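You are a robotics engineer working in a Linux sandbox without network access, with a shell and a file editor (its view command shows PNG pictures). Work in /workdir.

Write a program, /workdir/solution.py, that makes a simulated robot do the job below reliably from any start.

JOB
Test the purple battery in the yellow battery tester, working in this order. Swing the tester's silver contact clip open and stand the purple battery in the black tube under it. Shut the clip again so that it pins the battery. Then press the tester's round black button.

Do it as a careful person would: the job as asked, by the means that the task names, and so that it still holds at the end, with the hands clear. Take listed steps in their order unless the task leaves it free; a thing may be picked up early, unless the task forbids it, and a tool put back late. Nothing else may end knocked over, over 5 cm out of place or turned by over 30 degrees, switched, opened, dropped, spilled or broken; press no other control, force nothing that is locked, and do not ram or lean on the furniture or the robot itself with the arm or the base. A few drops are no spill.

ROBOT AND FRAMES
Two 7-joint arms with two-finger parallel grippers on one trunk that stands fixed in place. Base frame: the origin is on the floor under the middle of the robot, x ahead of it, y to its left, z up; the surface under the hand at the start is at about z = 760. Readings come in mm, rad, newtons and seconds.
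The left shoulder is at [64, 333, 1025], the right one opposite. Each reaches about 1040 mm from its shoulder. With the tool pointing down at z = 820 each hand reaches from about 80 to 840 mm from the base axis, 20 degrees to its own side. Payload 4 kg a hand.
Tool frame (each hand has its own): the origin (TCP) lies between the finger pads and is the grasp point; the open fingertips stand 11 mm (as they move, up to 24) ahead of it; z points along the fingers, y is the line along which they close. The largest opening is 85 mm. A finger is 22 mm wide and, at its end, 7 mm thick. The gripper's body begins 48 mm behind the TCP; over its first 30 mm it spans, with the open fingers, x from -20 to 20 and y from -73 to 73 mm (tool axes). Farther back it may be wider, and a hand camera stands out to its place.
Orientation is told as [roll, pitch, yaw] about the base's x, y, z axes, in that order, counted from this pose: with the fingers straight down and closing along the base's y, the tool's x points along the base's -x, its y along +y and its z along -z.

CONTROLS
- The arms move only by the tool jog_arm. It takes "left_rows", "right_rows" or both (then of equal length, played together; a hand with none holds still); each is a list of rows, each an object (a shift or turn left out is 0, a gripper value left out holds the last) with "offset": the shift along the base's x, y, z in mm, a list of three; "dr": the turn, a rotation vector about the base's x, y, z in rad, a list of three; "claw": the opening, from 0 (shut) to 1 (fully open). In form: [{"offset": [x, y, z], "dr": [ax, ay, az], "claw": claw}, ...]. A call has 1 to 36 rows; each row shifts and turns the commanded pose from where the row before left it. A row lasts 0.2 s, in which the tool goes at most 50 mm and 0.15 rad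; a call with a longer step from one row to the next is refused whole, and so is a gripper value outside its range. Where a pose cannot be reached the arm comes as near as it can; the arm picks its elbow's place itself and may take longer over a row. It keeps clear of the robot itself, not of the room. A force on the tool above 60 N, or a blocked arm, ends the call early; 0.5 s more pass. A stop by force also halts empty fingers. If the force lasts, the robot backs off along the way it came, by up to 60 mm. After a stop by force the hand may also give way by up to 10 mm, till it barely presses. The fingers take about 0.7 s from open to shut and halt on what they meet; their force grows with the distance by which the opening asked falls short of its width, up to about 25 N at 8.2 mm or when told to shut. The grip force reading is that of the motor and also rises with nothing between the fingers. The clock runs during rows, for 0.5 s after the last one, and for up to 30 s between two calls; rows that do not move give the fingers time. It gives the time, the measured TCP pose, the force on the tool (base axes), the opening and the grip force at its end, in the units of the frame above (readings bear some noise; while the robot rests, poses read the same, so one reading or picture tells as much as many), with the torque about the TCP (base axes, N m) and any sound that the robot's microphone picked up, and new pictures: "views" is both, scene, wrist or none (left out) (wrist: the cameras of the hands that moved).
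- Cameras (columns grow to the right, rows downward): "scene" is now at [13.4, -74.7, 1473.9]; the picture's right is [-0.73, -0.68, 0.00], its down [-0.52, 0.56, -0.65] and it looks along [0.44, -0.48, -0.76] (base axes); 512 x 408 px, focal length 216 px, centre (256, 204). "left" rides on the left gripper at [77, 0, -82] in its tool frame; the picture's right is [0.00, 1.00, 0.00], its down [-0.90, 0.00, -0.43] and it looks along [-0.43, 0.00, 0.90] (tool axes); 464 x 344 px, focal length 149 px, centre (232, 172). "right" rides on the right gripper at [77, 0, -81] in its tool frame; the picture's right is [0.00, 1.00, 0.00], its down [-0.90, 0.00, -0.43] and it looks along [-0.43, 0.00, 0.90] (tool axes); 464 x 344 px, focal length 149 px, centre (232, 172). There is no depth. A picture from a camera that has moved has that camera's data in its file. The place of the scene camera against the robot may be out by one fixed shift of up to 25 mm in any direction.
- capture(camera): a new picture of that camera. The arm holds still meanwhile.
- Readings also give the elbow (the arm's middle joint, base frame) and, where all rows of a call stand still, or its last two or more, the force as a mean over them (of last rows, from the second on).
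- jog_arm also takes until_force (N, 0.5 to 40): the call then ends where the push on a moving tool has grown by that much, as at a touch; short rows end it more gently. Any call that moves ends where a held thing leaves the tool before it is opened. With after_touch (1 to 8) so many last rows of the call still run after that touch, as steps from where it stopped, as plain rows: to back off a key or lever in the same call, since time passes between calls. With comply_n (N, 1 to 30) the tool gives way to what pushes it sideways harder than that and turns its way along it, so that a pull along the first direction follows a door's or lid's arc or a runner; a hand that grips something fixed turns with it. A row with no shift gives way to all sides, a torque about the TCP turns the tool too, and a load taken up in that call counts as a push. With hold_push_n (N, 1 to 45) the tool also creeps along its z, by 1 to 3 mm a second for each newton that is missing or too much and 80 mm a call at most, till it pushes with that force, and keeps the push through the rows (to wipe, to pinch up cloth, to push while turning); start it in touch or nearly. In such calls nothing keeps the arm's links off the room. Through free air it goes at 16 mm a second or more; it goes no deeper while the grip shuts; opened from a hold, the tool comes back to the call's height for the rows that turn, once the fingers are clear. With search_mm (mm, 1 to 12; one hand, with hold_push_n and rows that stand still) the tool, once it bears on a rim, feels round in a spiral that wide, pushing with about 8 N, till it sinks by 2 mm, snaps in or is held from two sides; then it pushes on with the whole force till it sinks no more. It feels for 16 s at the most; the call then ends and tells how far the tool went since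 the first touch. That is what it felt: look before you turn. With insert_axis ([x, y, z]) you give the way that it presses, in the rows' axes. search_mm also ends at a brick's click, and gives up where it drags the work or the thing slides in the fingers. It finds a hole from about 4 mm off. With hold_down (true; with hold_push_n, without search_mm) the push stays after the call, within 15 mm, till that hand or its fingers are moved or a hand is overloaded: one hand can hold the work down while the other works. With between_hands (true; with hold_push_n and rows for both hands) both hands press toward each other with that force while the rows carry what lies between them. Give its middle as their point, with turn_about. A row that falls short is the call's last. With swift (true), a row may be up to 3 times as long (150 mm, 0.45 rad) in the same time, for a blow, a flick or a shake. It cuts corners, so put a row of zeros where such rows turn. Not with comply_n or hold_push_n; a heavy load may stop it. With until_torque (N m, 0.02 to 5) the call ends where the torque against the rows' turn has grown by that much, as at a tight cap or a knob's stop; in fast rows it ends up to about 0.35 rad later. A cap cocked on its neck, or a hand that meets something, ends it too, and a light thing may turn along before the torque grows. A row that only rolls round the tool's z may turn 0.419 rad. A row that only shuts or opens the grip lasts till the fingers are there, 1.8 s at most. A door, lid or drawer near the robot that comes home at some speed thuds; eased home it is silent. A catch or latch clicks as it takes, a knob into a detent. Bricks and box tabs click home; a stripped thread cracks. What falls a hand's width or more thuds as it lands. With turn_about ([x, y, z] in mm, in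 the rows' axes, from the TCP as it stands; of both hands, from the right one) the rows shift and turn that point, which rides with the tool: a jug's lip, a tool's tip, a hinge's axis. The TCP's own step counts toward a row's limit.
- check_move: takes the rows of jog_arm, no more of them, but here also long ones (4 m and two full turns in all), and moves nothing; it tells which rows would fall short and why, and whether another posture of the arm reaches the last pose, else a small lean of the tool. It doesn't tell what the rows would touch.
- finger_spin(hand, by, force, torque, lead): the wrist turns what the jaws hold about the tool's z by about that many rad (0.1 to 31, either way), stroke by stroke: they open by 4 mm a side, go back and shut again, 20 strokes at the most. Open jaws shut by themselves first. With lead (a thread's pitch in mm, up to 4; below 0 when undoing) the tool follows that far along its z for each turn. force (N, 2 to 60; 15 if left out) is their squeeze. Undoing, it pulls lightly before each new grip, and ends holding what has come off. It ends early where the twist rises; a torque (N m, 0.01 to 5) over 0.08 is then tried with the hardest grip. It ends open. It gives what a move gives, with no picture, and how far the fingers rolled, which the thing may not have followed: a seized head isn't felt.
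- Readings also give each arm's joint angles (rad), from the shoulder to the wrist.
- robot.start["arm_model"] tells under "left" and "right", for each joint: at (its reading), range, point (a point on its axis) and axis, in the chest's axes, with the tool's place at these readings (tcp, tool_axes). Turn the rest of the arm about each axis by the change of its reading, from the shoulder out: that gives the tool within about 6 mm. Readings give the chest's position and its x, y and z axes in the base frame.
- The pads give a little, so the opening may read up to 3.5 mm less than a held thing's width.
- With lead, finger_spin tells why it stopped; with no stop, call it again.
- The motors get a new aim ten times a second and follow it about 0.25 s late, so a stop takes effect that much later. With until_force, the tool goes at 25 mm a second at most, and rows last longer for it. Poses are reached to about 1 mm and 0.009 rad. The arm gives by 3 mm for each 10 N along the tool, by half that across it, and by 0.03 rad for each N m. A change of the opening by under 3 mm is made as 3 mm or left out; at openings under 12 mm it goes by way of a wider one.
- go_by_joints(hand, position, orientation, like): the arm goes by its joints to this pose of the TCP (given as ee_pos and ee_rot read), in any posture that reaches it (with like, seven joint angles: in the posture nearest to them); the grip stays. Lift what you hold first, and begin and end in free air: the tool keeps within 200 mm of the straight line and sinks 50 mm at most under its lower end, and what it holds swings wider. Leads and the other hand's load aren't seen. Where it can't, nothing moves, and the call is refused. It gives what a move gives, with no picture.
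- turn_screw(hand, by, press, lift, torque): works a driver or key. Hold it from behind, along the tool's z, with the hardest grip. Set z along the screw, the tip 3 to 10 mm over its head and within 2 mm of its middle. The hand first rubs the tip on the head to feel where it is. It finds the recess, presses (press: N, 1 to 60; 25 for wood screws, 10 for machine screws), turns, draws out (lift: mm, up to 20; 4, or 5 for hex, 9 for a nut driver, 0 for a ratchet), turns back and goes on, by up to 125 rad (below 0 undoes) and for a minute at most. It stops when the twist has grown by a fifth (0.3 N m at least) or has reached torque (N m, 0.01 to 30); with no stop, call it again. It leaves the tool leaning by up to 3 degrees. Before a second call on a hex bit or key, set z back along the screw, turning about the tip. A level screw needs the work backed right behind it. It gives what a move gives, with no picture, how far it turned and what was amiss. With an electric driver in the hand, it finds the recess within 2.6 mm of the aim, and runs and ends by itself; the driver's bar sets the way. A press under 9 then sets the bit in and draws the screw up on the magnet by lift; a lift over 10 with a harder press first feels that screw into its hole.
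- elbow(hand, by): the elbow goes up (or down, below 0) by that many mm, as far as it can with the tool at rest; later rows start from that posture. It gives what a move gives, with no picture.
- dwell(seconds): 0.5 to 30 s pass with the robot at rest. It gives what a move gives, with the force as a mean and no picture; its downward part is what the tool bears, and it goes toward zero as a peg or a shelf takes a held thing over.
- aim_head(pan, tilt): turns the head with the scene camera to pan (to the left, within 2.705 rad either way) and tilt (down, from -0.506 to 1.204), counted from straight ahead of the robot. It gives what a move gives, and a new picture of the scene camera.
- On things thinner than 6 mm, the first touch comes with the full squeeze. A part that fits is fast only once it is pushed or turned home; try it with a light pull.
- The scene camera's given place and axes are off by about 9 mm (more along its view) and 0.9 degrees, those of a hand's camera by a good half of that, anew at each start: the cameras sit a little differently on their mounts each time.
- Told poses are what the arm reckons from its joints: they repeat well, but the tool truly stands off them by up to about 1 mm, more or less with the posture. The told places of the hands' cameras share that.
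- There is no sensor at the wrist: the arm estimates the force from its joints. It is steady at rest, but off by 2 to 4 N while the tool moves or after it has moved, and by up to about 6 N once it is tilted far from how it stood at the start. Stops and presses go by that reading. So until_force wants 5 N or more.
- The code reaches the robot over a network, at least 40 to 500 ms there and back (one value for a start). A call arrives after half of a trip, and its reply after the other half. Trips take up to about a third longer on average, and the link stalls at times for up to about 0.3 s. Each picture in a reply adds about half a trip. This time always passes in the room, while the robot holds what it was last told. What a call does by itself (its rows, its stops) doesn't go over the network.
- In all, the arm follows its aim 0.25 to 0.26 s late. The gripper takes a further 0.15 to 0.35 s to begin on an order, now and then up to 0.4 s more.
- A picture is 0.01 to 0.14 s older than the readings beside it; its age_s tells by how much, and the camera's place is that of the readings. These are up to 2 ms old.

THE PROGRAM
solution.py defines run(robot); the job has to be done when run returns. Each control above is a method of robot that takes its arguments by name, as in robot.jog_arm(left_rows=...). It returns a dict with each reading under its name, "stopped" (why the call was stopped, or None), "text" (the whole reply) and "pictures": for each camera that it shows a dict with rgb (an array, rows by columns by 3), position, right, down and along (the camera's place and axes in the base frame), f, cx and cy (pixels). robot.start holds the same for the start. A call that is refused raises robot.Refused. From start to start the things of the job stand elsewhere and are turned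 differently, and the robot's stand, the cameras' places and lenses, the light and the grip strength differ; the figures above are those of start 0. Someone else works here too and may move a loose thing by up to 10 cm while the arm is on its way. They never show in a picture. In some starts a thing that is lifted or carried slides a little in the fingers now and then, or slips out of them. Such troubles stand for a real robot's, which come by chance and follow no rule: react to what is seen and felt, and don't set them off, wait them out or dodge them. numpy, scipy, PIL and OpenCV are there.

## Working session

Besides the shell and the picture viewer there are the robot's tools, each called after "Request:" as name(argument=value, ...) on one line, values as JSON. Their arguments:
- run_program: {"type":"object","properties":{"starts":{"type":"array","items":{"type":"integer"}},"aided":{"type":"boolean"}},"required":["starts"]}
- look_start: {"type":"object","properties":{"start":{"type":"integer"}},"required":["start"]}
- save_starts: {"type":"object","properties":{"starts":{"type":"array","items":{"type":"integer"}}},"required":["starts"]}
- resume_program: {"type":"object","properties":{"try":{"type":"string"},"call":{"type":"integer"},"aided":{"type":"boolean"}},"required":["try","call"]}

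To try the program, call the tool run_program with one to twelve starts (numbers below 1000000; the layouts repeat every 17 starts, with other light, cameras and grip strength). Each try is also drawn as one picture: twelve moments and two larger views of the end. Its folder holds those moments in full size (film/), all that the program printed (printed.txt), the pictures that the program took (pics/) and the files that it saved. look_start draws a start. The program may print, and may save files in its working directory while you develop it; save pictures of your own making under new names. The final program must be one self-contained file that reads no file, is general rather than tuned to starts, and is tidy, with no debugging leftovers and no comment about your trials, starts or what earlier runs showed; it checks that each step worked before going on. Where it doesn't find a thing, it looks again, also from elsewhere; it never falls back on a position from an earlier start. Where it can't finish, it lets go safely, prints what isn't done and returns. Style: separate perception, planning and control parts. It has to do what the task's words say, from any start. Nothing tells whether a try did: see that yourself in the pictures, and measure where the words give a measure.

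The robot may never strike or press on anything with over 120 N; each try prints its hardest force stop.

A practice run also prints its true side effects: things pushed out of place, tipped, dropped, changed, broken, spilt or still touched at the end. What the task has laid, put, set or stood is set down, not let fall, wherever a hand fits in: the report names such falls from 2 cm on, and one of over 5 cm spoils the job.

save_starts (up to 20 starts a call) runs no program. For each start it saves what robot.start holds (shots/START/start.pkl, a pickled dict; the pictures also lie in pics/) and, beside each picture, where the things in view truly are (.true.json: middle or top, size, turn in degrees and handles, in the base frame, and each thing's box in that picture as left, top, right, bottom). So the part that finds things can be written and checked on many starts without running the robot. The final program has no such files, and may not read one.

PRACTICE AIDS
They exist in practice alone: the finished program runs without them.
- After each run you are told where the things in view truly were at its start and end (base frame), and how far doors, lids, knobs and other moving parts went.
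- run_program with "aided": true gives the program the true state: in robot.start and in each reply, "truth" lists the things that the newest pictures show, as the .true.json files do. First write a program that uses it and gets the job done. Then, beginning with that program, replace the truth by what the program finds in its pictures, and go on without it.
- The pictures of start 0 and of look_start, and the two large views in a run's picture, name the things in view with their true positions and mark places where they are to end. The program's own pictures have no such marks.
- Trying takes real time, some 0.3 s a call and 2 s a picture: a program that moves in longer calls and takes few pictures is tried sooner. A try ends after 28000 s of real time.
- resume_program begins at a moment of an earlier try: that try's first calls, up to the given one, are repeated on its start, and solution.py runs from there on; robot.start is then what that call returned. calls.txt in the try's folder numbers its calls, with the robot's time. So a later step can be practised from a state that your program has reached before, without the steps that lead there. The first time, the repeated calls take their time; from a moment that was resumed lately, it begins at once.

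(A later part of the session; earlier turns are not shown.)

Request:
run_program(starts=[41012,41013,41014,41015,41016,41017,41018,41019,41020,41021])

```text
start 41012: the program ran to its end; ended at 134 s after 97 calls; force stops 0; side effects: none; picture: runs/026_start41012/film.png
truly, at the start (base frame, mm): tester contact clip middle [453.0, -523.0, 840.0], turned to -0.0 degrees (shut 0.0, open 100.0); rechargeable battery middle [494.0, -386.0, 785.0], turned -151.0 degrees; tester well top [454.0, -522.0, 790.0], turned -45.0 degrees; test button middle [488.0, -565.0, 791.0], slid to -0.0 (shut 0.0, open 2.0); rechargeable battery middle [283.0, -566.0, 785.0], turned -45.0 degrees; battery tester middle [467.0, -551.0, 799.0], turned -45.0 degrees; play button middle [548.0, -760.0, 803.0], slid to -0.0 (shut 0.0, open 2.0); stapler arm middle [242.0, -778.0, 801.0], turned to -0.0 degrees (shut 0.0, open 9.0); erase button middle [521.0, -787.0, 803.0], slid to -0.0 (shut 0.0, open 2.0); rechargeable battery middle [767.0, -279.0, 785.0], turned -45.0 degrees; rechargeable battery middle [799.0, -247.0, 785.0], turned -45.0 degrees; stapler middle [241.0, -778.0, 776.0], turned -25.0 degrees; blunt pencil middle [654.0, -443.0, 764.0], turned -135.0 degrees; answering machine middle [580.0, -763.0, 781.0], turned -135.0 degrees; blunt pencil middle [667.0, -456.0, 764.0], turned -135.0 degrees; blunt pencil middle [680.0, -469.0, 764.0], turned -135.0 degrees
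truly, at the end (base frame, mm): tester contact clip middle [452.0, -523.0, 841.0], turned to 3.8 degrees (shut 0.0, open 100.0); rechargeable battery middle [453.0, -522.0, 815.0], turned -151.0 degrees; tester well top [453.0, -522.0, 790.0], turned -44.0 degrees; test button middle [488.0, -565.0, 791.0], slid to -0.0 (shut 0.0, open 2.0); battery tester middle [466.0, -552.0, 799.0], turned -44.0 degrees; rechargeable battery middle [283.0, -566.0, 785.0], turned -45.0 degrees; play button middle [548.0, -760.0, 803.0], slid to -0.0 (shut 0.0, open 2.0); erase button middle [521.0, -787.0, 803.0], slid to -0.0 (shut 0.0, open 2.0); answering machine middle [580.0, -763.0, 781.0], turned -135.0 degrees; blunt pencil middle [654.0, -443.0, 764.0], turned -135.0 degrees; blunt pencil middle [667.0, -456.0, 764.0], turned -135.0 degrees; blunt pencil middle [680.0, -469.0, 764.0], turned -135.0 degrees; rechargeable battery middle [767.0, -279.0, 785.0], turned -45.0 degrees; blunt pencil middle [692.0, -481.0, 764.0], turned -135.0 degrees; rechargeable battery middle [799.0, -247.0, 785.0], turned -45.0 degrees; coins drawer middle [681.0, -892.0, 1099.0], slid to 0.0 (shut 0.0, open 125.0)
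truly, parts that move: tester contact clip turns from 0 (shut) to 100 (open) degrees: -0 at the start, -0 to 100 on the way, 3.8 at the end; test button slides from 0 (shut) to 2 (open) mm: -0 at the start, -0 to 2.5 on the way, -0 at the end; play button slides from 0 (shut) to 2 (open) mm: -0 at the start, -0 to -0 on the way, -0 at the end; stapler arm turns from 0 (shut) to 9 (open) degrees: -0 at the start, -0 to -0 on the way, -0 at the end; erase button slides from 0 (shut) to 2 (open) mm: -0 at the start, -0 to -0 on the way, -0 at the end; shavings drawer slides from 0 (shut) to 50 (open) mm: 0 at the start, 0 to 0 on the way, 0 at the end; fuses drawer slides from 0 (shut) to 125 (open) mm: 0 at the start, 0 to 0 on the way, 0 at the end; coins drawer slides from 0 (shut) to 125 (open) mm: 0 at the start, 0 to 0 on the way, 0 at the end
Next: open the clip.
Next: stand the battery in the tube.
Next: shut the clip.
Next: press the button.
Done: the battery is pinned and tested.

start 41013: the program ran to its end; ended at 127 s after 97 calls; force stops 0; side effects: none; picture: runs/026_start41013/film.png
truly, at the start (base frame, mm): tester contact clip middle [514.0, -584.0, 840.0], turned to -0.0 degrees (shut 0.0, open 100.0); rechargeable battery middle [474.0, -424.0, 785.0], turned -87.0 degrees; tester well top [515.0, -583.0, 790.0], turned -45.0 degrees; test button middle [549.0, -626.0, 791.0], slid to -0.0 (shut 0.0, open 2.0); battery tester middle [528.0, -612.0, 799.0], turned -45.0 degrees; play button middle [548.0, -760.0, 803.0], slid to -0.0 (shut 0.0, open 2.0); rechargeable battery middle [344.0, -626.0, 785.0], turned -45.0 degrees; blunt pencil middle [654.0, -443.0, 764.0], turned -135.0 degrees; erase button middle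 [521.0, -787.0, 803.0], slid to -0.0 (shut 0.0, open 2.0); blunt pencil middle [667.0, -456.0, 764.0], turned -135.0 degrees; blunt pencil middle [680.0, -469.0, 764.0], turned -135.0 degrees; blunt pencil middle [692.0, -482.0, 764.0], turned -135.0 degrees; answering machine middle [580.0, -764.0, 781.0], turned -135.0 degrees; fuses drawer middle [775.0, -798.0, 1099.0], slid to 0.0 (shut 0.0, open 125.0); rechargeable battery middle [767.0, -279.0, 785.0], turned -45.0 degrees; rechargeable battery middle [799.0, -247.0, 785.0], turned -45.0 degrees
truly, at the end (base frame, mm): tester contact clip middle [513.0, -584.0, 841.0], turned to 3.9 degrees (shut 0.0, open 100.0); rechargeable battery middle [513.0, -583.0, 815.0], turned -87.0 degrees; tester well top [514.0, -583.0, 790.0], turned -45.0 degrees; test button middle [548.0, -627.0, 791.0], slid to -0.0 (shut 0.0, open 2.0); battery tester middle [527.0, -612.0, 799.0], turned -45.0 degrees; play button middle [548.0, -760.0, 803.0], slid to -0.0 (shut 0.0, open 2.0); erase button middle [521.0, -787.0, 803.0], slid to -0.0 (shut 0.0, open 2.0); rechargeable battery middle [344.0, -626.0, 785.0], turned -45.0 degrees; answering machine middle [580.0, -764.0, 781.0], turned -135.0 degrees; coins drawer middle [681.0, -892.0, 1099.0], slid to 0.0 (shut 0.0, open 125.0); fuses drawer middle [775.0, -798.0, 1099.0], slid to 0.0 (shut 0.0, open 125.0); blunt pencil middle [667.0, -456.0, 764.0], turned -135.0 degrees; blunt pencil middle [680.0, -469.0, 764.0], turned -135.0 degrees; blunt pencil middle [654.0, -443.0, 764.0], turned -135.0 degrees; blunt pencil middle [692.0, -482.0, 764.0], turned -135.0 degrees; rechargeable battery middle [767.0, -279.0, 785.0], turned -45.0 degrees
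truly, parts that move: tester contact clip turns from 0 (shut) to 100 (open) degrees: -0 at the start, -0 to 100 on the way, 3.9 at the end; test button slides from 0 (shut) to 2 (open) mm: -0 at the start, -0 to 2.5 on the way, -0 at the end; play button slides from 0 (shut) to 2 (open) mm: -0 at the start, -0 to -0 on the way, -0 at the end; erase button slides from 0 (shut) to 2 (open) mm: -0 at the start, -0 to -0 on the way, -0 at the end; fuses drawer slides from 0 (shut) to 125 (open) mm: 0 at the start, 0 to 0 on the way, 0 at the end; stapler arm turns from 0 (shut) to 9 (open) degrees: -0 at the start, -0 to -0 on the way, -0 at the end; shavings drawer slides from 0 (shut) to 50 (open) mm: 0 at the start, 0 to 0 on the way, 0 at the end; keys drawer slides from 0 (shut) to 125 (open) mm: 0 at the start, 0 to 0 on the way, 0 at the end
Next: open the clip.
Next: stand the battery in the tube.
Next: shut the clip.
Next: press the button.
Done: the battery is pinned and tested.

start 41014: the program ran to its end; ended at 139 s after 97 calls; force stops 0; side effects: none; picture: runs/026_start41014/film.png
truly, at the start (base frame, mm): tester contact clip middle [422.0, -492.0, 840.0], turned to -0.0 degrees (shut 0.0, open 100.0); rechargeable battery middle [351.0, -459.0, 785.0], turned -67.0 degrees; tester well top [423.0, -491.0, 790.0], turned -45.0 degrees; test button middle [457.0, -535.0, 791.0], slid to -0.0 (shut 0.0, open 2.0); battery tester middle [436.0, -520.0, 799.0], turned -45.0 degrees; rechargeable battery middle [252.0, -535.0, 785.0], turned -45.0 degrees; blunt pencil middle [654.0, -443.0, 764.0], turned -135.0 degrees; blunt pencil middle [667.0, -456.0, 764.0], turned -135.0 degrees; blunt pencil middle [680.0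, -469.0, 764.0], turned -135.0 degrees; blunt pencil middle [692.0, -482.0, 764.0], turned -135.0 degrees; play button middle [548.0, -760.0, 803.0], slid to -0.0 (shut 0.0, open 2.0); erase button middle [521.0, -787.0, 803.0], slid to -0.0 (shut 0.0, open 2.0); answering machine middle [580.0, -764.0, 781.0], turned -135.0 degrees; fuses drawer middle [775.0, -798.0, 1099.0], slid to 0.0 (shut 0.0, open 125.0); stapler arm middle [242.0, -778.0, 801.0], turned to -0.0 degrees (shut 0.0, open 9.0)
truly, at the end (base frame, mm): tester contact clip middle [420.0, -493.0, 841.0], turned to 3.8 degrees (shut 0.0, open 100.0); rechargeable battery middle [421.0, -492.0, 815.0], turned -35.0 degrees; tester well top [421.0, -492.0, 790.0], turned -44.0 degrees; test button middle [456.0, -535.0, 791.0], slid to -0.0 (shut 0.0, open 2.0); battery tester middle [435.0, -521.0, 799.0], turned -44.0 degrees; rechargeable battery middle [252.0, -535.0, 785.0], turned -45.0 degrees; play button middle [548.0, -760.0, 803.0], slid to -0.0 (shut 0.0, open 2.0); erase button middle [521.0, -787.0, 803.0], slid to -0.0 (shut 0.0, open 2.0); blunt pencil middle [654.0, -443.0, 764.0], turned -135.0 degrees; answering machine middle [580.0, -764.0, 781.0], turned -135.0 degrees; blunt pencil middle [667.0, -456.0, 764.0], turned -135.0 degrees; blunt pencil middle [680.0, -469.0, 764.0], turned -135.0 degrees; blunt pencil middle [692.0, -482.0, 764.0], turned -135.0 degrees
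truly, parts that move: tester contact clip turns from 0 (shut) to 100 (open) degrees: -0 at the start, -0 to 100 on the way, 3.8 at the end; test button slides from 0 (shut) to 2 (open) mm: -0 at the start, -0 to 2.5 on the way, -0 at the end; play button slides from 0 (shut) to 2 (open) mm: -0 at the start, -0 to -0 on the way, -0 at the end; erase button slides from 0 (shut) to 2 (open) mm: -0 at the start, -0 to -0 on the way, -0 at the end; fuses drawer slides from 0 (shut) to 125 (open) mm: 0 at the start, 0 to 0 on the way, 0 at the end; stapler arm turns from 0 (shut) to 9 (open) degrees: -0 at the start, -0 to -0 on the way, -0 at the end; shavings drawer slides from 0 (shut) to 50 (open) mm: 0 at the start, 0 to 0 on the way, 0 at the end
Next: open the clip.
Next: stand the battery in the tube.
Next: shut the clip.
Next: press the button.
Done: the battery is pinned and tested.

start 41015: the program ran to its end; ended at 145 s after 97 calls; force stops 0; side effects: none; picture: runs/026_start41015/film.png
truly, at the start (base frame, mm): tester contact clip middle [483.0, -479.0, 840.0], turned to -0.0 degrees (shut 0.0, open 100.0); rechargeable battery middle [406.0, -356.0, 785.0], turned -165.0 degrees; tester well top [484.0, -478.0, 790.0], turned -45.0 degrees; test button middle [518.0, -522.0, 791.0], slid to -0.0 (shut 0.0, open 2.0); play button middle [513.0, -725.0, 803.0], slid to -0.0 (shut 0.0, open 2.0); erase button middle [486.0, -752.0, 803.0], slid to -0.0 (shut 0.0, open 2.0); battery tester middle [496.0, -508.0, 799.0], turned -45.0 degrees; rechargeable battery middle [313.0, -522.0, 785.0], turned -45.0 degrees; answering machine middle [544.0, -728.0, 781.0], turned -135.0 degrees; coins drawer middle [646.0, -857.0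, 1099.0], slid to 0.0 (shut 0.0, open 125.0); fuses drawer middle [740.0, -763.0, 1099.0], slid to 0.0 (shut 0.0, open 125.0); buttons drawer middle [552.0, -951.0, 1099.0], slid to 0.0 (shut 0.0, open 125.0); stapler arm middle [206.0, -743.0, 801.0], turned to -0.0 degrees (shut 0.0, open 9.0); stapler middle [205.0, -742.0, 776.0], turned -25.0 degrees; blunt pencil middle [631.0, -421.0, 764.0], turned -135.0 degrees; blunt pencil middle [619.0, -408.0, 764.0], turned -135.0 degrees
truly, at the end (base frame, mm): tester contact clip middle [483.0, -478.0, 841.0], turned to 3.8 degrees (shut 0.0, open 100.0); rechargeable battery middle [483.0, -477.0, 815.0], turned -164.0 degrees; tester well top [484.0, -477.0, 790.0], turned -44.0 degrees; test button middle [519.0, -520.0, 791.0], slid to -0.0 (shut 0.0, open 2.0); battery tester middle [498.0, -506.0, 799.0], turned -44.0 degrees; rechargeable battery middle [313.0, -522.0, 785.0], turned -45.0 degrees; play button middle [513.0, -725.0, 803.0], slid to -0.0 (shut 0.0, open 2.0); blunt pencil middle [619.0, -408.0, 764.0], turned -135.0 degrees; blunt pencil middle [631.0, -421.0, 764.0], turned -135.0 degrees; answering machine middle [544.0, -728.0, 781.0], turned -135.0 degrees; blunt pencil middle [644.0, -433.0, 764.0], turned -135.0 degrees; blunt pencil middle [657.0, -446.0, 764.0], turned -135.0 degrees; fuses drawer middle [740.0, -763.0, 1099.0], slid to 0.0 (shut 0.0, open 125.0); coins drawer middle [646.0, -857.0, 1099.0], slid to 0.0 (shut 0.0, open 125.0); keys drawer middle [834.0, -669.0, 1099.0], slid to 0.0 (shut 0.0, open 125.0); electric pencil sharpener middle [813.0, -460.0, 810.0], turned -135.0 degrees
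truly, parts that move: tester contact clip turns from 0 (shut) to 100 (open) degrees: -0 at the start, -0 to 100 on the way, 3.8 at the end; test button slides from 0 (shut) to 2 (open) mm: -0 at the start, -0 to 2.5 on the way, -0 at the end; play button slides from 0 (shut) to 2 (open) mm: -0 at the start, -0 to -0 on the way, -0 at the end; erase button slides from 0 (shut) to 2 (open) mm: -0 at the start, -0 to -0 on the way, -0 at the end; coins drawer slides from 0 (shut) to 125 (open) mm: 0 at the start, 0 to 0 on the way, 0 at the end; fuses drawer slides from 0 (shut) to 125 (open) mm: 0 at the start, 0 to 0 on the way, 0 at the end; buttons drawer slides from 0 (shut) to 125 (open) mm: 0 at the start, 0 to 0 on the way, 0 at the end; stapler arm turns from 0 (shut) to 9 (open) degrees: -0 at the start, -0 to -0 on the way, -0 at the end
Next: open the clip.
Next: stand the battery in the tube.
Next: shut the clip.
Next: press the button.
Done: the battery is pinned and tested.

start 41016: the program ran to its end; ended at 148 s after 97 calls; force stops 0; side effects: none; picture: runs/026_start41016/film.png
truly, at the start (base frame, mm): tester contact clip middle [475.0, -545.0, 840.0], turned to -0.0 degrees (shut 0.0, open 100.0); rechargeable battery middle [552.0, -325.0, 785.0], turned 79.0 degrees; tester well top [476.0, -544.0, 790.0], turned -45.0 degrees; test button middle [510.0, -588.0, 791.0], slid to -0.0 (shut 0.0, open 2.0); play button middle [513.0, -725.0, 803.0], slid to -0.0 (shut 0.0, open 2.0); battery tester middle [489.0, -573.0, 799.0], turned -45.0 degrees; erase button middle [486.0, -752.0, 803.0], slid to -0.0 (shut 0.0, open 2.0); rechargeable battery middle [305.0, -588.0, 785.0], turned -45.0 degrees; answering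 machine middle [544.0, -728.0, 781.0], turned -135.0 degrees; coins drawer middle [646.0, -857.0, 1099.0], slid to 0.0 (shut 0.0, open 125.0); fuses drawer middle [740.0, -763.0, 1099.0], slid to 0.0 (shut 0.0, open 125.0); buttons drawer middle [552.0, -951.0, 1099.0], slid to 0.0 (shut 0.0, open 125.0); stapler arm middle [206.0, -743.0, 801.0], turned to -0.0 degrees (shut 0.0, open 9.0); stapler middle [205.0, -742.0, 776.0], turned -25.0 degrees; keys drawer middle [834.0, -669.0, 1099.0], slid to 0.0 (shut 0.0, open 125.0); blunt pencil middle [631.0, -421.0, 764.0], turned -135.0 degrees
truly, at the end (base frame, mm): tester contact clip middle [475.0, -544.0, 841.0], turned to 3.8 degrees (shut 0.0, open 100.0); rechargeable battery middle [475.0, -544.0, 815.0], turned 78.0 degrees; tester well top [476.0, -543.0, 790.0], turned -45.0 degrees; test button middle [510.0, -587.0, 791.0], slid to -0.0 (shut 0.0, open 2.0); battery tester middle [489.0, -573.0, 799.0], turned -45.0 degrees; play button middle [513.0, -725.0, 803.0], slid to -0.0 (shut 0.0, open 2.0); erase button middle [486.0, -752.0, 803.0], slid to -0.0 (shut 0.0, open 2.0); rechargeable battery middle [305.0, -588.0, 785.0], turned -45.0 degrees; answering machine middle [544.0, -728.0, 781.0], turned -135.0 degrees; coins drawer middle [646.0, -857.0, 1099.0], slid to 0.0 (shut 0.0, open 125.0); fuses drawer middle [740.0, -763.0, 1099.0], slid to 0.0 (shut 0.0, open 125.0); blunt pencil middle [631.0, -421.0, 764.0], turned -135.0 degrees; blunt pencil middle [644.0, -433.0, 764.0], turned -135.0 degrees; blunt pencil middle [619.0, -408.0, 764.0], turned -135.0 degrees; blunt pencil middle [657.0, -446.0, 764.0], turned -135.0 degrees; buttons drawer middle [552.0, -951.0, 1099.0], slid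 to 0.0 (shut 0.0, open 125.0)
truly, parts that move: tester contact clip turns from 0 (shut) to 100 (open) degrees: -0 at the start, -0 to 100 on the way, 3.8 at the end; test button slides from 0 (shut) to 2 (open) mm: -0 at the start, -0 to 2.5 on the way, -0 at the end; play button slides from 0 (shut) to 2 (open) mm: -0 at the start, -0 to -0 on the way, -0 at the end; erase button slides from 0 (shut) to 2 (open) mm: -0 at the start, -0 to -0 on the way, -0 at the end; coins drawer slides from 0 (shut) to 125 (open) mm: 0 at the start, 0 to 0 on the way, 0 at the end; fuses drawer slides from 0 (shut) to 125 (open) mm: 0 at the start, 0 to 0 on the way, 0 at the end; buttons drawer slides from 0 (shut) to 125 (open) mm: 0 at the start, 0 to 0 on the way, 0 at the end; stapler arm turns from 0 (shut) to 9 (open) degrees: -0 at the start, -0 to -0 on the way, -0 at the end
Next: open the clip.
Next: stand the battery in the tube.
Next: shut the clip.
Next: press the button.
Done: the battery is pinned and tested.

start 41017: the program ran to its end; ended at 159 s after 97 calls; force stops 0; side effects: none; picture: runs/026_start41017/film.png
truly, at the start (base frame, mm): tester contact clip middle [338.0, -623.0, 840.0], turned to -0.0 degrees (shut 0.0, open 100.0); rechargeable battery middle [508.0, -390.0, 785.0], turned -136.0 degrees; tester well top [339.0, -622.0, 790.0], turned -45.0 degrees; test button middle [373.0, -666.0, 791.0], slid to -0.0 (shut 0.0, open 2.0); battery tester middle [352.0, -652.0, 799.0], turned -45.0 degrees; play button middle [477.0, -760.0, 803.0], slid to -0.0 (shut 0.0, open 2.0); rechargeable battery middle [168.0, -666.0, 785.0], turned -45.0 degrees; erase button middle [450.0, -787.0, 803.0], slid to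 -0.0 (shut 0.0, open 2.0); answering machine middle [509.0, -764.0, 781.0], turned -135.0 degrees; blunt pencil middle [583.0, -443.0, 764.0], turned -135.0 degrees; blunt pencil middle [596.0, -456.0, 764.0], turned -135.0 degrees; rechargeable battery middle [728.0, -247.0, 785.0], turned -45.0 degrees; rechargeable battery middle [697.0, -279.0, 785.0], turned -45.0 degrees; blunt pencil middle [609.0, -469.0, 764.0], turned -135.0 degrees; blunt pencil middle [622.0, -482.0, 764.0], turned -135.0 degrees; stapler arm middle [171.0, -778.0, 801.0], turned to -0.0 degrees (shut 0.0, open 9.0)
truly, at the end (base frame, mm): tester contact clip middle [338.0, -625.0, 841.0], turned to 3.8 degrees (shut 0.0, open 100.0); rechargeable battery middle [339.0, -624.0, 815.0], turned -135.0 degrees; tester well top [339.0, -624.0, 790.0], turned -42.0 degrees; test button middle [375.0, -666.0, 791.0], slid to -0.0 (shut 0.0, open 2.0); battery tester middle [353.0, -653.0, 799.0], turned -42.0 degrees; erase button middle [450.0, -787.0, 803.0], slid to -0.0 (shut 0.0, open 2.0); play button middle [477.0, -760.0, 803.0], slid to -0.0 (shut 0.0, open 2.0); rechargeable battery middle [168.0, -666.0, 785.0], turned -45.0 degrees; answering machine middle [509.0, -764.0, 781.0], turned -135.0 degrees; rechargeable battery middle [728.0, -247.0, 785.0], turned -45.0 degrees; rechargeable battery middle [697.0, -279.0, 785.0], turned -45.0 degrees; coins drawer middle [610.0, -892.0, 1099.0], slid to 0.0 (shut 0.0, open 125.0); buttons drawer middle [516.0, -986.0, 1099.0], slid to 0.0 (shut 0.0, open 125.0); desk calendar middle [445.0, -983.0, 825.0], turned -145.0 degrees; fuses drawer middle [704.0, -798.0, 1099.0], slid to 0.0 (shut 0.0, open 125.0); blunt pencil middle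 [583.0, -443.0, 764.0], turned -135.0 degrees
truly, parts that move: tester contact clip turns from 0 (shut) to 100 (open) degrees: -0 at the start, -0 to 100 on the way, 3.8 at the end; test button slides from 0 (shut) to 2 (open) mm: -0 at the start, -0 to 2.5 on the way, -0 at the end; play button slides from 0 (shut) to 2 (open) mm: -0 at the start, -0 to -0 on the way, -0 at the end; erase button slides from 0 (shut) to 2 (open) mm: -0 at the start, -0 to -0 on the way, -0 at the end; stapler arm turns from 0 (shut) to 9 (open) degrees: -0 at the start, -0 to -0 on the way, -0 at the end; coins drawer slides from 0 (shut) to 125 (open) mm: 0 at the start, 0 to 0 on the way, 0 at the end; desk top drawer slides from 0 (shut) to 400 (open) mm: 0 at the start, 0 to 0 on the way, 0 at the end; shavings drawer slides from 0 (shut) to 50 (open) mm: 0 at the start, 0 to 0 on the way, 0 at the end
Next: open the clip.
Next: stand the battery in the tube.
Next: shut the clip.
Next: press the button.
Done: the battery is pinned and tested.

start 41018: the program ran to its end; ended at 137 s after 97 calls; force stops 0; side effects: none; picture: runs/026_start41018/film.png
truly, at the start (base frame, mm): tester contact clip middle [438.0, -507.0, 840.0], turned to -0.0 degrees (shut 0.0, open 100.0); rechargeable battery middle [340.0, -475.0, 785.0], turned 7.0 degrees; tester well top [439.0, -506.0, 790.0], turned -45.0 degrees; test button middle [473.0, -550.0, 791.0], slid to -0.0 (shut 0.0, open 2.0); rechargeable battery middle [268.0, -550.0, 785.0], turned -45.0 degrees; battery tester middle [451.0, -536.0, 799.0], turned -45.0 degrees; stapler arm middle [242.0, -778.0, 801.0], turned to -0.0 degrees (shut 0.0, open 9.0); play button middle [548.0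, -760.0, 803.0], slid to -0.0 (shut 0.0, open 2.0); blunt pencil middle [654.0, -443.0, 764.0], turned -135.0 degrees; erase button middle [521.0, -787.0, 803.0], slid to -0.0 (shut 0.0, open 2.0); blunt pencil middle [667.0, -456.0, 764.0], turned -135.0 degrees; stapler middle [241.0, -778.0, 776.0], turned -25.0 degrees; blunt pencil middle [680.0, -469.0, 764.0], turned -135.0 degrees; blunt pencil middle [692.0, -481.0, 764.0], turned -135.0 degrees; answering machine middle [580.0, -763.0, 781.0], turned -135.0 degrees
truly, at the end (base frame, mm): tester contact clip middle [437.0, -508.0, 841.0], turned to 3.8 degrees (shut 0.0, open 100.0); rechargeable battery middle [439.0, -507.0, 815.0], turned 6.0 degrees; tester well top [438.0, -507.0, 790.0], turned -45.0 degrees; test button middle [472.0, -551.0, 791.0], slid to -0.0 (shut 0.0, open 2.0); battery tester middle [451.0, -536.0, 799.0], turned -45.0 degrees; rechargeable battery middle [268.0, -550.0, 785.0], turned -45.0 degrees; play button middle [548.0, -760.0, 803.0], slid to -0.0 (shut 0.0, open 2.0); erase button middle [521.0, -787.0, 803.0], slid to -0.0 (shut 0.0, open 2.0); answering machine middle [580.0, -763.0, 781.0], turned -135.0 degrees; blunt pencil middle [654.0, -443.0, 764.0], turned -135.0 degrees; blunt pencil middle [667.0, -456.0, 764.0], turned -135.0 degrees; blunt pencil middle [680.0, -469.0, 764.0], turned -135.0 degrees; blunt pencil middle [692.0, -481.0, 764.0], turned -135.0 degrees; coins drawer middle [681.0, -892.0, 1099.0], slid to 0.0 (shut 0.0, open 125.0); fuses drawer middle [775.0, -798.0, 1099.0], slid to 0.0 (shut 0.0, open 125.0)
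truly, parts that move: tester contact clip turns from 0 (shut) to 100 (open) degrees: -0 at the start, -0 to 100 on the way, 3.8 at the end; test button slides from 0 (shut) to 2 (open) mm: -0 at the start, -0 to 2.5 on the way, -0 at the end; stapler arm turns from 0 (shut) to 9 (open) degrees: -0 at the start, -0 to -0 on the way, -0 at the end; play button slides from 0 (shut) to 2 (open) mm: -0 at the start, -0 to -0 on the way, -0 at the end; erase button slides from 0 (shut) to 2 (open) mm: -0 at the start, -0 to -0 on the way, -0 at the end; shavings drawer slides from 0 (shut) to 50 (open) mm: 0 at the start, 0 to 0 on the way, 0 at the end; fuses drawer slides from 0 (shut) to 125 (open) mm: 0 at the start, 0 to 0 on the way, 0 at the end; coins drawer slides from 0 (shut) to 125 (open) mm: 0 at the start, 0 to 0 on the way, 0 at the end
Next: open the clip.
Next: stand the battery in the tube.
Next: shut the clip.
Next: press the button.
Done: the battery is pinned and tested.

start 41019: the program ran to its end; ended at 156 s after 97 calls; force stops 0; side effects: none; picture: runs/026_start41019/film.png
truly, at the start (base frame, mm): tester contact clip middle [387.0, -528.0, 840.0], turned to -0.0 degrees (shut 0.0, open 100.0); rechargeable battery middle [481.0, -352.0, 785.0], turned -92.0 degrees; tester well top [388.0, -527.0, 790.0], turned -45.0 degrees; test button middle [422.0, -571.0, 791.0], slid to -0.0 (shut 0.0, open 2.0); battery tester middle [401.0, -556.0, 799.0], turned -45.0 degrees; rechargeable battery middle [217.0, -571.0, 785.0], turned -45.0 degrees; play button middle [513.0, -795.0, 803.0], slid to -0.0 (shut 0.0, open 2.0); erase button middle [486.0, -822.0, 803.0], slid to -0.0 (shut 0.0, open 2.0); stapler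 arm middle [206.0, -814.0, 801.0], turned to -0.0 degrees (shut 0.0, open 9.0); blunt pencil middle [619.0, -479.0, 764.0], turned -135.0 degrees; blunt pencil middle [631.0, -491.0, 764.0], turned -135.0 degrees; answering machine middle [544.0, -799.0, 781.0], turned -135.0 degrees; blunt pencil middle [644.0, -504.0, 764.0], turned -135.0 degrees; stapler middle [205.0, -813.0, 776.0], turned -25.0 degrees; blunt pencil middle [657.0, -517.0, 764.0], turned -135.0 degrees
truly, at the end (base frame, mm): tester contact clip middle [388.0, -529.0, 841.0], turned to 3.9 degrees (shut 0.0, open 100.0); rechargeable battery middle [387.0, -528.0, 815.0], turned -90.0 degrees; tester well top [389.0, -528.0, 790.0], turned -42.0 degrees; test button middle [425.0, -570.0, 791.0], slid to -0.0 (shut 0.0, open 2.0); battery tester middle [403.0, -557.0, 799.0], turned -42.0 degrees; rechargeable battery middle [217.0, -571.0, 785.0], turned -45.0 degrees; play button middle [513.0, -795.0, 803.0], slid to -0.0 (shut 0.0, open 2.0); erase button middle [486.0, -822.0, 803.0], slid to -0.0 (shut 0.0, open 2.0); answering machine middle [544.0, -799.0, 781.0], turned -135.0 degrees; blunt pencil middle [619.0, -479.0, 764.0], turned -135.0 degrees; blunt pencil middle [631.0, -491.0, 764.0], turned -135.0 degrees; blunt pencil middle [644.0, -504.0, 764.0], turned -135.0 degrees; blunt pencil middle [657.0, -517.0, 764.0], turned -135.0 degrees; coins drawer middle [646.0, -928.0, 1099.0], slid to 0.0 (shut 0.0, open 125.0); fuses drawer middle [740.0, -834.0, 1099.0], slid to 0.0 (shut 0.0, open 125.0)
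truly, parts that move: tester contact clip turns from 0 (shut) to 100 (open) degrees: -0 at the start, -0 to 100 on the way, 3.9 at the end; test button slides from 0 (shut) to 2 (open) mm: -0 at the start, -0 to 2.5 on the way, -0 at the end; play button slides from 0 (shut) to 2 (open) mm: -0 at the start, -0 to -0 on the way, -0 at the end; erase button slides from 0 (shut) to 2 (open) mm: -0 at the start, -0 to -0 on the way, -0 at the end; stapler arm turns from 0 (shut) to 9 (open) degrees: -0 at the start, -0 to -0 on the way, -0 at the end; shavings drawer slides from 0 (shut) to 50 (open) mm: 0 at the start, 0 to 0 on the way, 0 at the end; fuses drawer slides from 0 (shut) to 125 (open) mm: 0 at the start, 0 to 0 on the way, 0 at the end; coins drawer slides from 0 (shut) to 125 (open) mm: 0 at the start, 0 to 0 on the way, 0 at the end
Next: open the clip.
Next: stand the battery in the tube.
Next: shut the clip.
Next: press the button.
Done: the battery is pinned and tested.

start 41020: the program ran to its end; ended at 162 s after 97 calls; force stops 0; side effects: none; picture: runs/026_start41020/film.png
truly, at the start (base frame, mm): tester contact clip middle [448.0, -584.0, 840.0], turned to -0.0 degrees (shut 0.0, open 100.0); rechargeable battery middle [378.0, -418.0, 785.0], turned -49.0 degrees; tester well top [449.0, -583.0, 790.0], turned -45.0 degrees; test button middle [483.0, -627.0, 791.0], slid to -0.0 (shut 0.0, open 2.0); battery tester middle [462.0, -613.0, 799.0], turned -45.0 degrees; rechargeable battery middle [278.0, -627.0, 785.0], turned -45.0 degrees; blunt pencil middle [654.0, -443.0, 764.0], turned -135.0 degrees; blunt pencil middle [667.0, -456.0, 764.0], turned -135.0 degrees; blunt pencil middle [680.0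, -469.0, 764.0], turned -135.0 degrees; play button middle [548.0, -760.0, 803.0], slid to -0.0 (shut 0.0, open 2.0); blunt pencil middle [692.0, -481.0, 764.0], turned -135.0 degrees; erase button middle [521.0, -787.0, 803.0], slid to -0.0 (shut 0.0, open 2.0)
truly, at the end (base frame, mm): tester contact clip middle [447.0, -584.0, 841.0], turned to 3.8 degrees (shut 0.0, open 100.0); rechargeable battery middle [448.0, -583.0, 815.0], turned -49.0 degrees; tester well top [448.0, -583.0, 790.0], turned -45.0 degrees; test button middle [482.0, -627.0, 791.0], slid to -0.0 (shut 0.0, open 2.0); battery tester middle [461.0, -612.0, 799.0], turned -45.0 degrees; play button middle [548.0, -760.0, 803.0], slid to -0.0 (shut 0.0, open 2.0); erase button middle [521.0, -787.0, 803.0], slid to -0.0 (shut 0.0, open 2.0); rechargeable battery middle [278.0, -627.0, 785.0], turned -45.0 degrees; answering machine middle [580.0, -763.0, 781.0], turned -135.0 degrees; coins drawer middle [681.0, -892.0, 1099.0], slid to 0.0 (shut 0.0, open 125.0); blunt pencil middle [654.0, -443.0, 764.0], turned -135.0 degrees; fuses drawer middle [775.0, -798.0, 1099.0], slid to 0.0 (shut 0.0, open 125.0); blunt pencil middle [667.0, -456.0, 764.0], turned -135.0 degrees; blunt pencil middle [680.0, -469.0, 764.0], turned -135.0 degrees; blunt pencil middle [692.0, -481.0, 764.0], turned -135.0 degrees; buttons drawer middle [587.0, -986.0, 1099.0], slid to 0.0 (shut 0.0, open 125.0)
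truly, parts that move: tester contact clip turns from 0 (shut) to 100 (open) degrees: -0 at the start, -0 to 100 on the way, 3.8 at the end; test button slides from 0 (shut) to 2 (open) mm: -0 at the start, -0 to 2.5 on the way, -0 at the end; play button slides from 0 (shut) to 2 (open) mm: -0 at the start, -0 to -0 on the way, -0 at the end; erase button slides from 0 (shut) to 2 (open) mm: -0 at the start, -0 to -0 on the way, -0 at the end; stapler arm turns from 0 (shut) to 9 (open) degrees: -0 at the start, -0 to -0 on the way, -0 at the end; fuses drawer slides from 0 (shut) to 125 (open) mm: 0 at the start, 0 to 0 on the way, 0 at the end; shavings drawer slides from 0 (shut) to 50 (open) mm: 0 at the start, 0 to 0 on the way, 0 at the end; keys drawer slides from 0 (shut) to 125 (open) mm: 0 at the start, 0 to 0 on the way, 0 at the end
Next: open the clip.
Next: stand the battery in the tube.
Next: shut the clip.
Next: press the button.
Done: the battery is pinned and tested.

start 41021: the program ran to its end; ended at 125 s after 97 calls; force stops 0; side effects: none; picture: runs/026_start41021/film.png
truly, at the start (base frame, mm): tester contact clip middle [414.0, -484.0, 840.0], turned to -0.0 degrees (shut 0.0, open 100.0); rechargeable battery middle [497.0, -304.0, 785.0], turned 16.0 degrees; tester well top [415.0, -483.0, 790.0], turned -45.0 degrees; test button middle [449.0, -527.0, 791.0], slid to -0.0 (shut 0.0, open 2.0); battery tester middle [428.0, -512.0, 799.0], turned -45.0 degrees; play button middle [548.0, -760.0, 803.0], slid to -0.0 (shut 0.0, open 2.0); erase button middle [521.0, -787.0, 803.0], slid to -0.0 (shut 0.0, open 2.0); answering machine middle [580.0, -763.0, 781.0], turned -135.0 degrees; rechargeable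 battery middle [244.0, -527.0, 785.0], turned -45.0 degrees; coins drawer middle [681.0, -892.0, 1099.0], slid to 0.0 (shut 0.0, open 125.0); fuses drawer middle [775.0, -798.0, 1099.0], slid to 0.0 (shut 0.0, open 125.0); blunt pencil middle [654.0, -443.0, 764.0], turned -135.0 degrees; blunt pencil middle [667.0, -456.0, 764.0], turned -135.0 degrees; blunt pencil middle [680.0, -469.0, 764.0], turned -135.0 degrees; blunt pencil middle [692.0, -481.0, 764.0], turned -135.0 degrees; stapler arm middle [242.0, -778.0, 801.0], turned to -0.0 degrees (shut 0.0, open 9.0)
truly, at the end (base frame, mm): tester contact clip middle [415.0, -485.0, 841.0], turned to 3.8 degrees (shut 0.0, open 100.0); rechargeable battery middle [417.0, -485.0, 815.0], turned 16.0 degrees; tester well top [416.0, -484.0, 790.0], turned -44.0 degrees; test button middle [450.0, -527.0, 791.0], slid to -0.0 (shut 0.0, open 2.0); battery tester middle [429.0, -513.0, 799.0], turned -44.0 degrees; rechargeable battery middle [244.0, -527.0, 785.0], turned -45.0 degrees; play button middle [548.0, -760.0, 803.0], slid to -0.0 (shut 0.0, open 2.0); erase button middle [521.0, -787.0, 803.0], slid to -0.0 (shut 0.0, open 2.0); stapler arm middle [242.0, -778.0, 801.0], turned to -0.0 degrees (shut 0.0, open 9.0); blunt pencil middle [654.0, -443.0, 764.0], turned -135.0 degrees; answering machine middle [580.0, -763.0, 781.0], turned -135.0 degrees; blunt pencil middle [667.0, -456.0, 764.0], turned -135.0 degrees; stapler middle [241.0, -778.0, 776.0], turned -25.0 degrees; blunt pencil middle [680.0, -469.0, 764.0], turned -135.0 degrees; blunt pencil middle [692.0, -481.0, 764.0], turned -135.0 degrees
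truly, parts that move: tester contact clip turns from 0 (shut) to 100 (open) degrees: -0 at the start, -0 to 100 on the way, 3.8 at the end; test button slides from 0 (shut) to 2 (open) mm: -0 at the start, -0 to 2.5 on the way, -0 at the end; play button slides from 0 (shut) to 2 (open) mm: -0 at the start, -0 to -0 on the way, -0 at the end; erase button slides from 0 (shut) to 2 (open) mm: -0 at the start, -0 to -0 on the way, -0 at the end; coins drawer slides from 0 (shut) to 125 (open) mm: 0 at the start, 0 to 0 on the way, 0 at the end; fuses drawer slides from 0 (shut) to 125 (open) mm: 0 at the start, 0 to 0 on the way, 0 at the end; stapler arm turns from 0 (shut) to 9 (open) degrees: -0 at the start, -0 to -0 on the way, -0 at the end; shavings drawer slides from 0 (shut) to 50 (open) mm: 0 at the start, 0 to 0 on the way, 0 at the end
Next: open the clip.
Next: stand the battery in the tube.
Next: shut the clip.
Next: press the button.
Done: the battery is pinned and tested.
```

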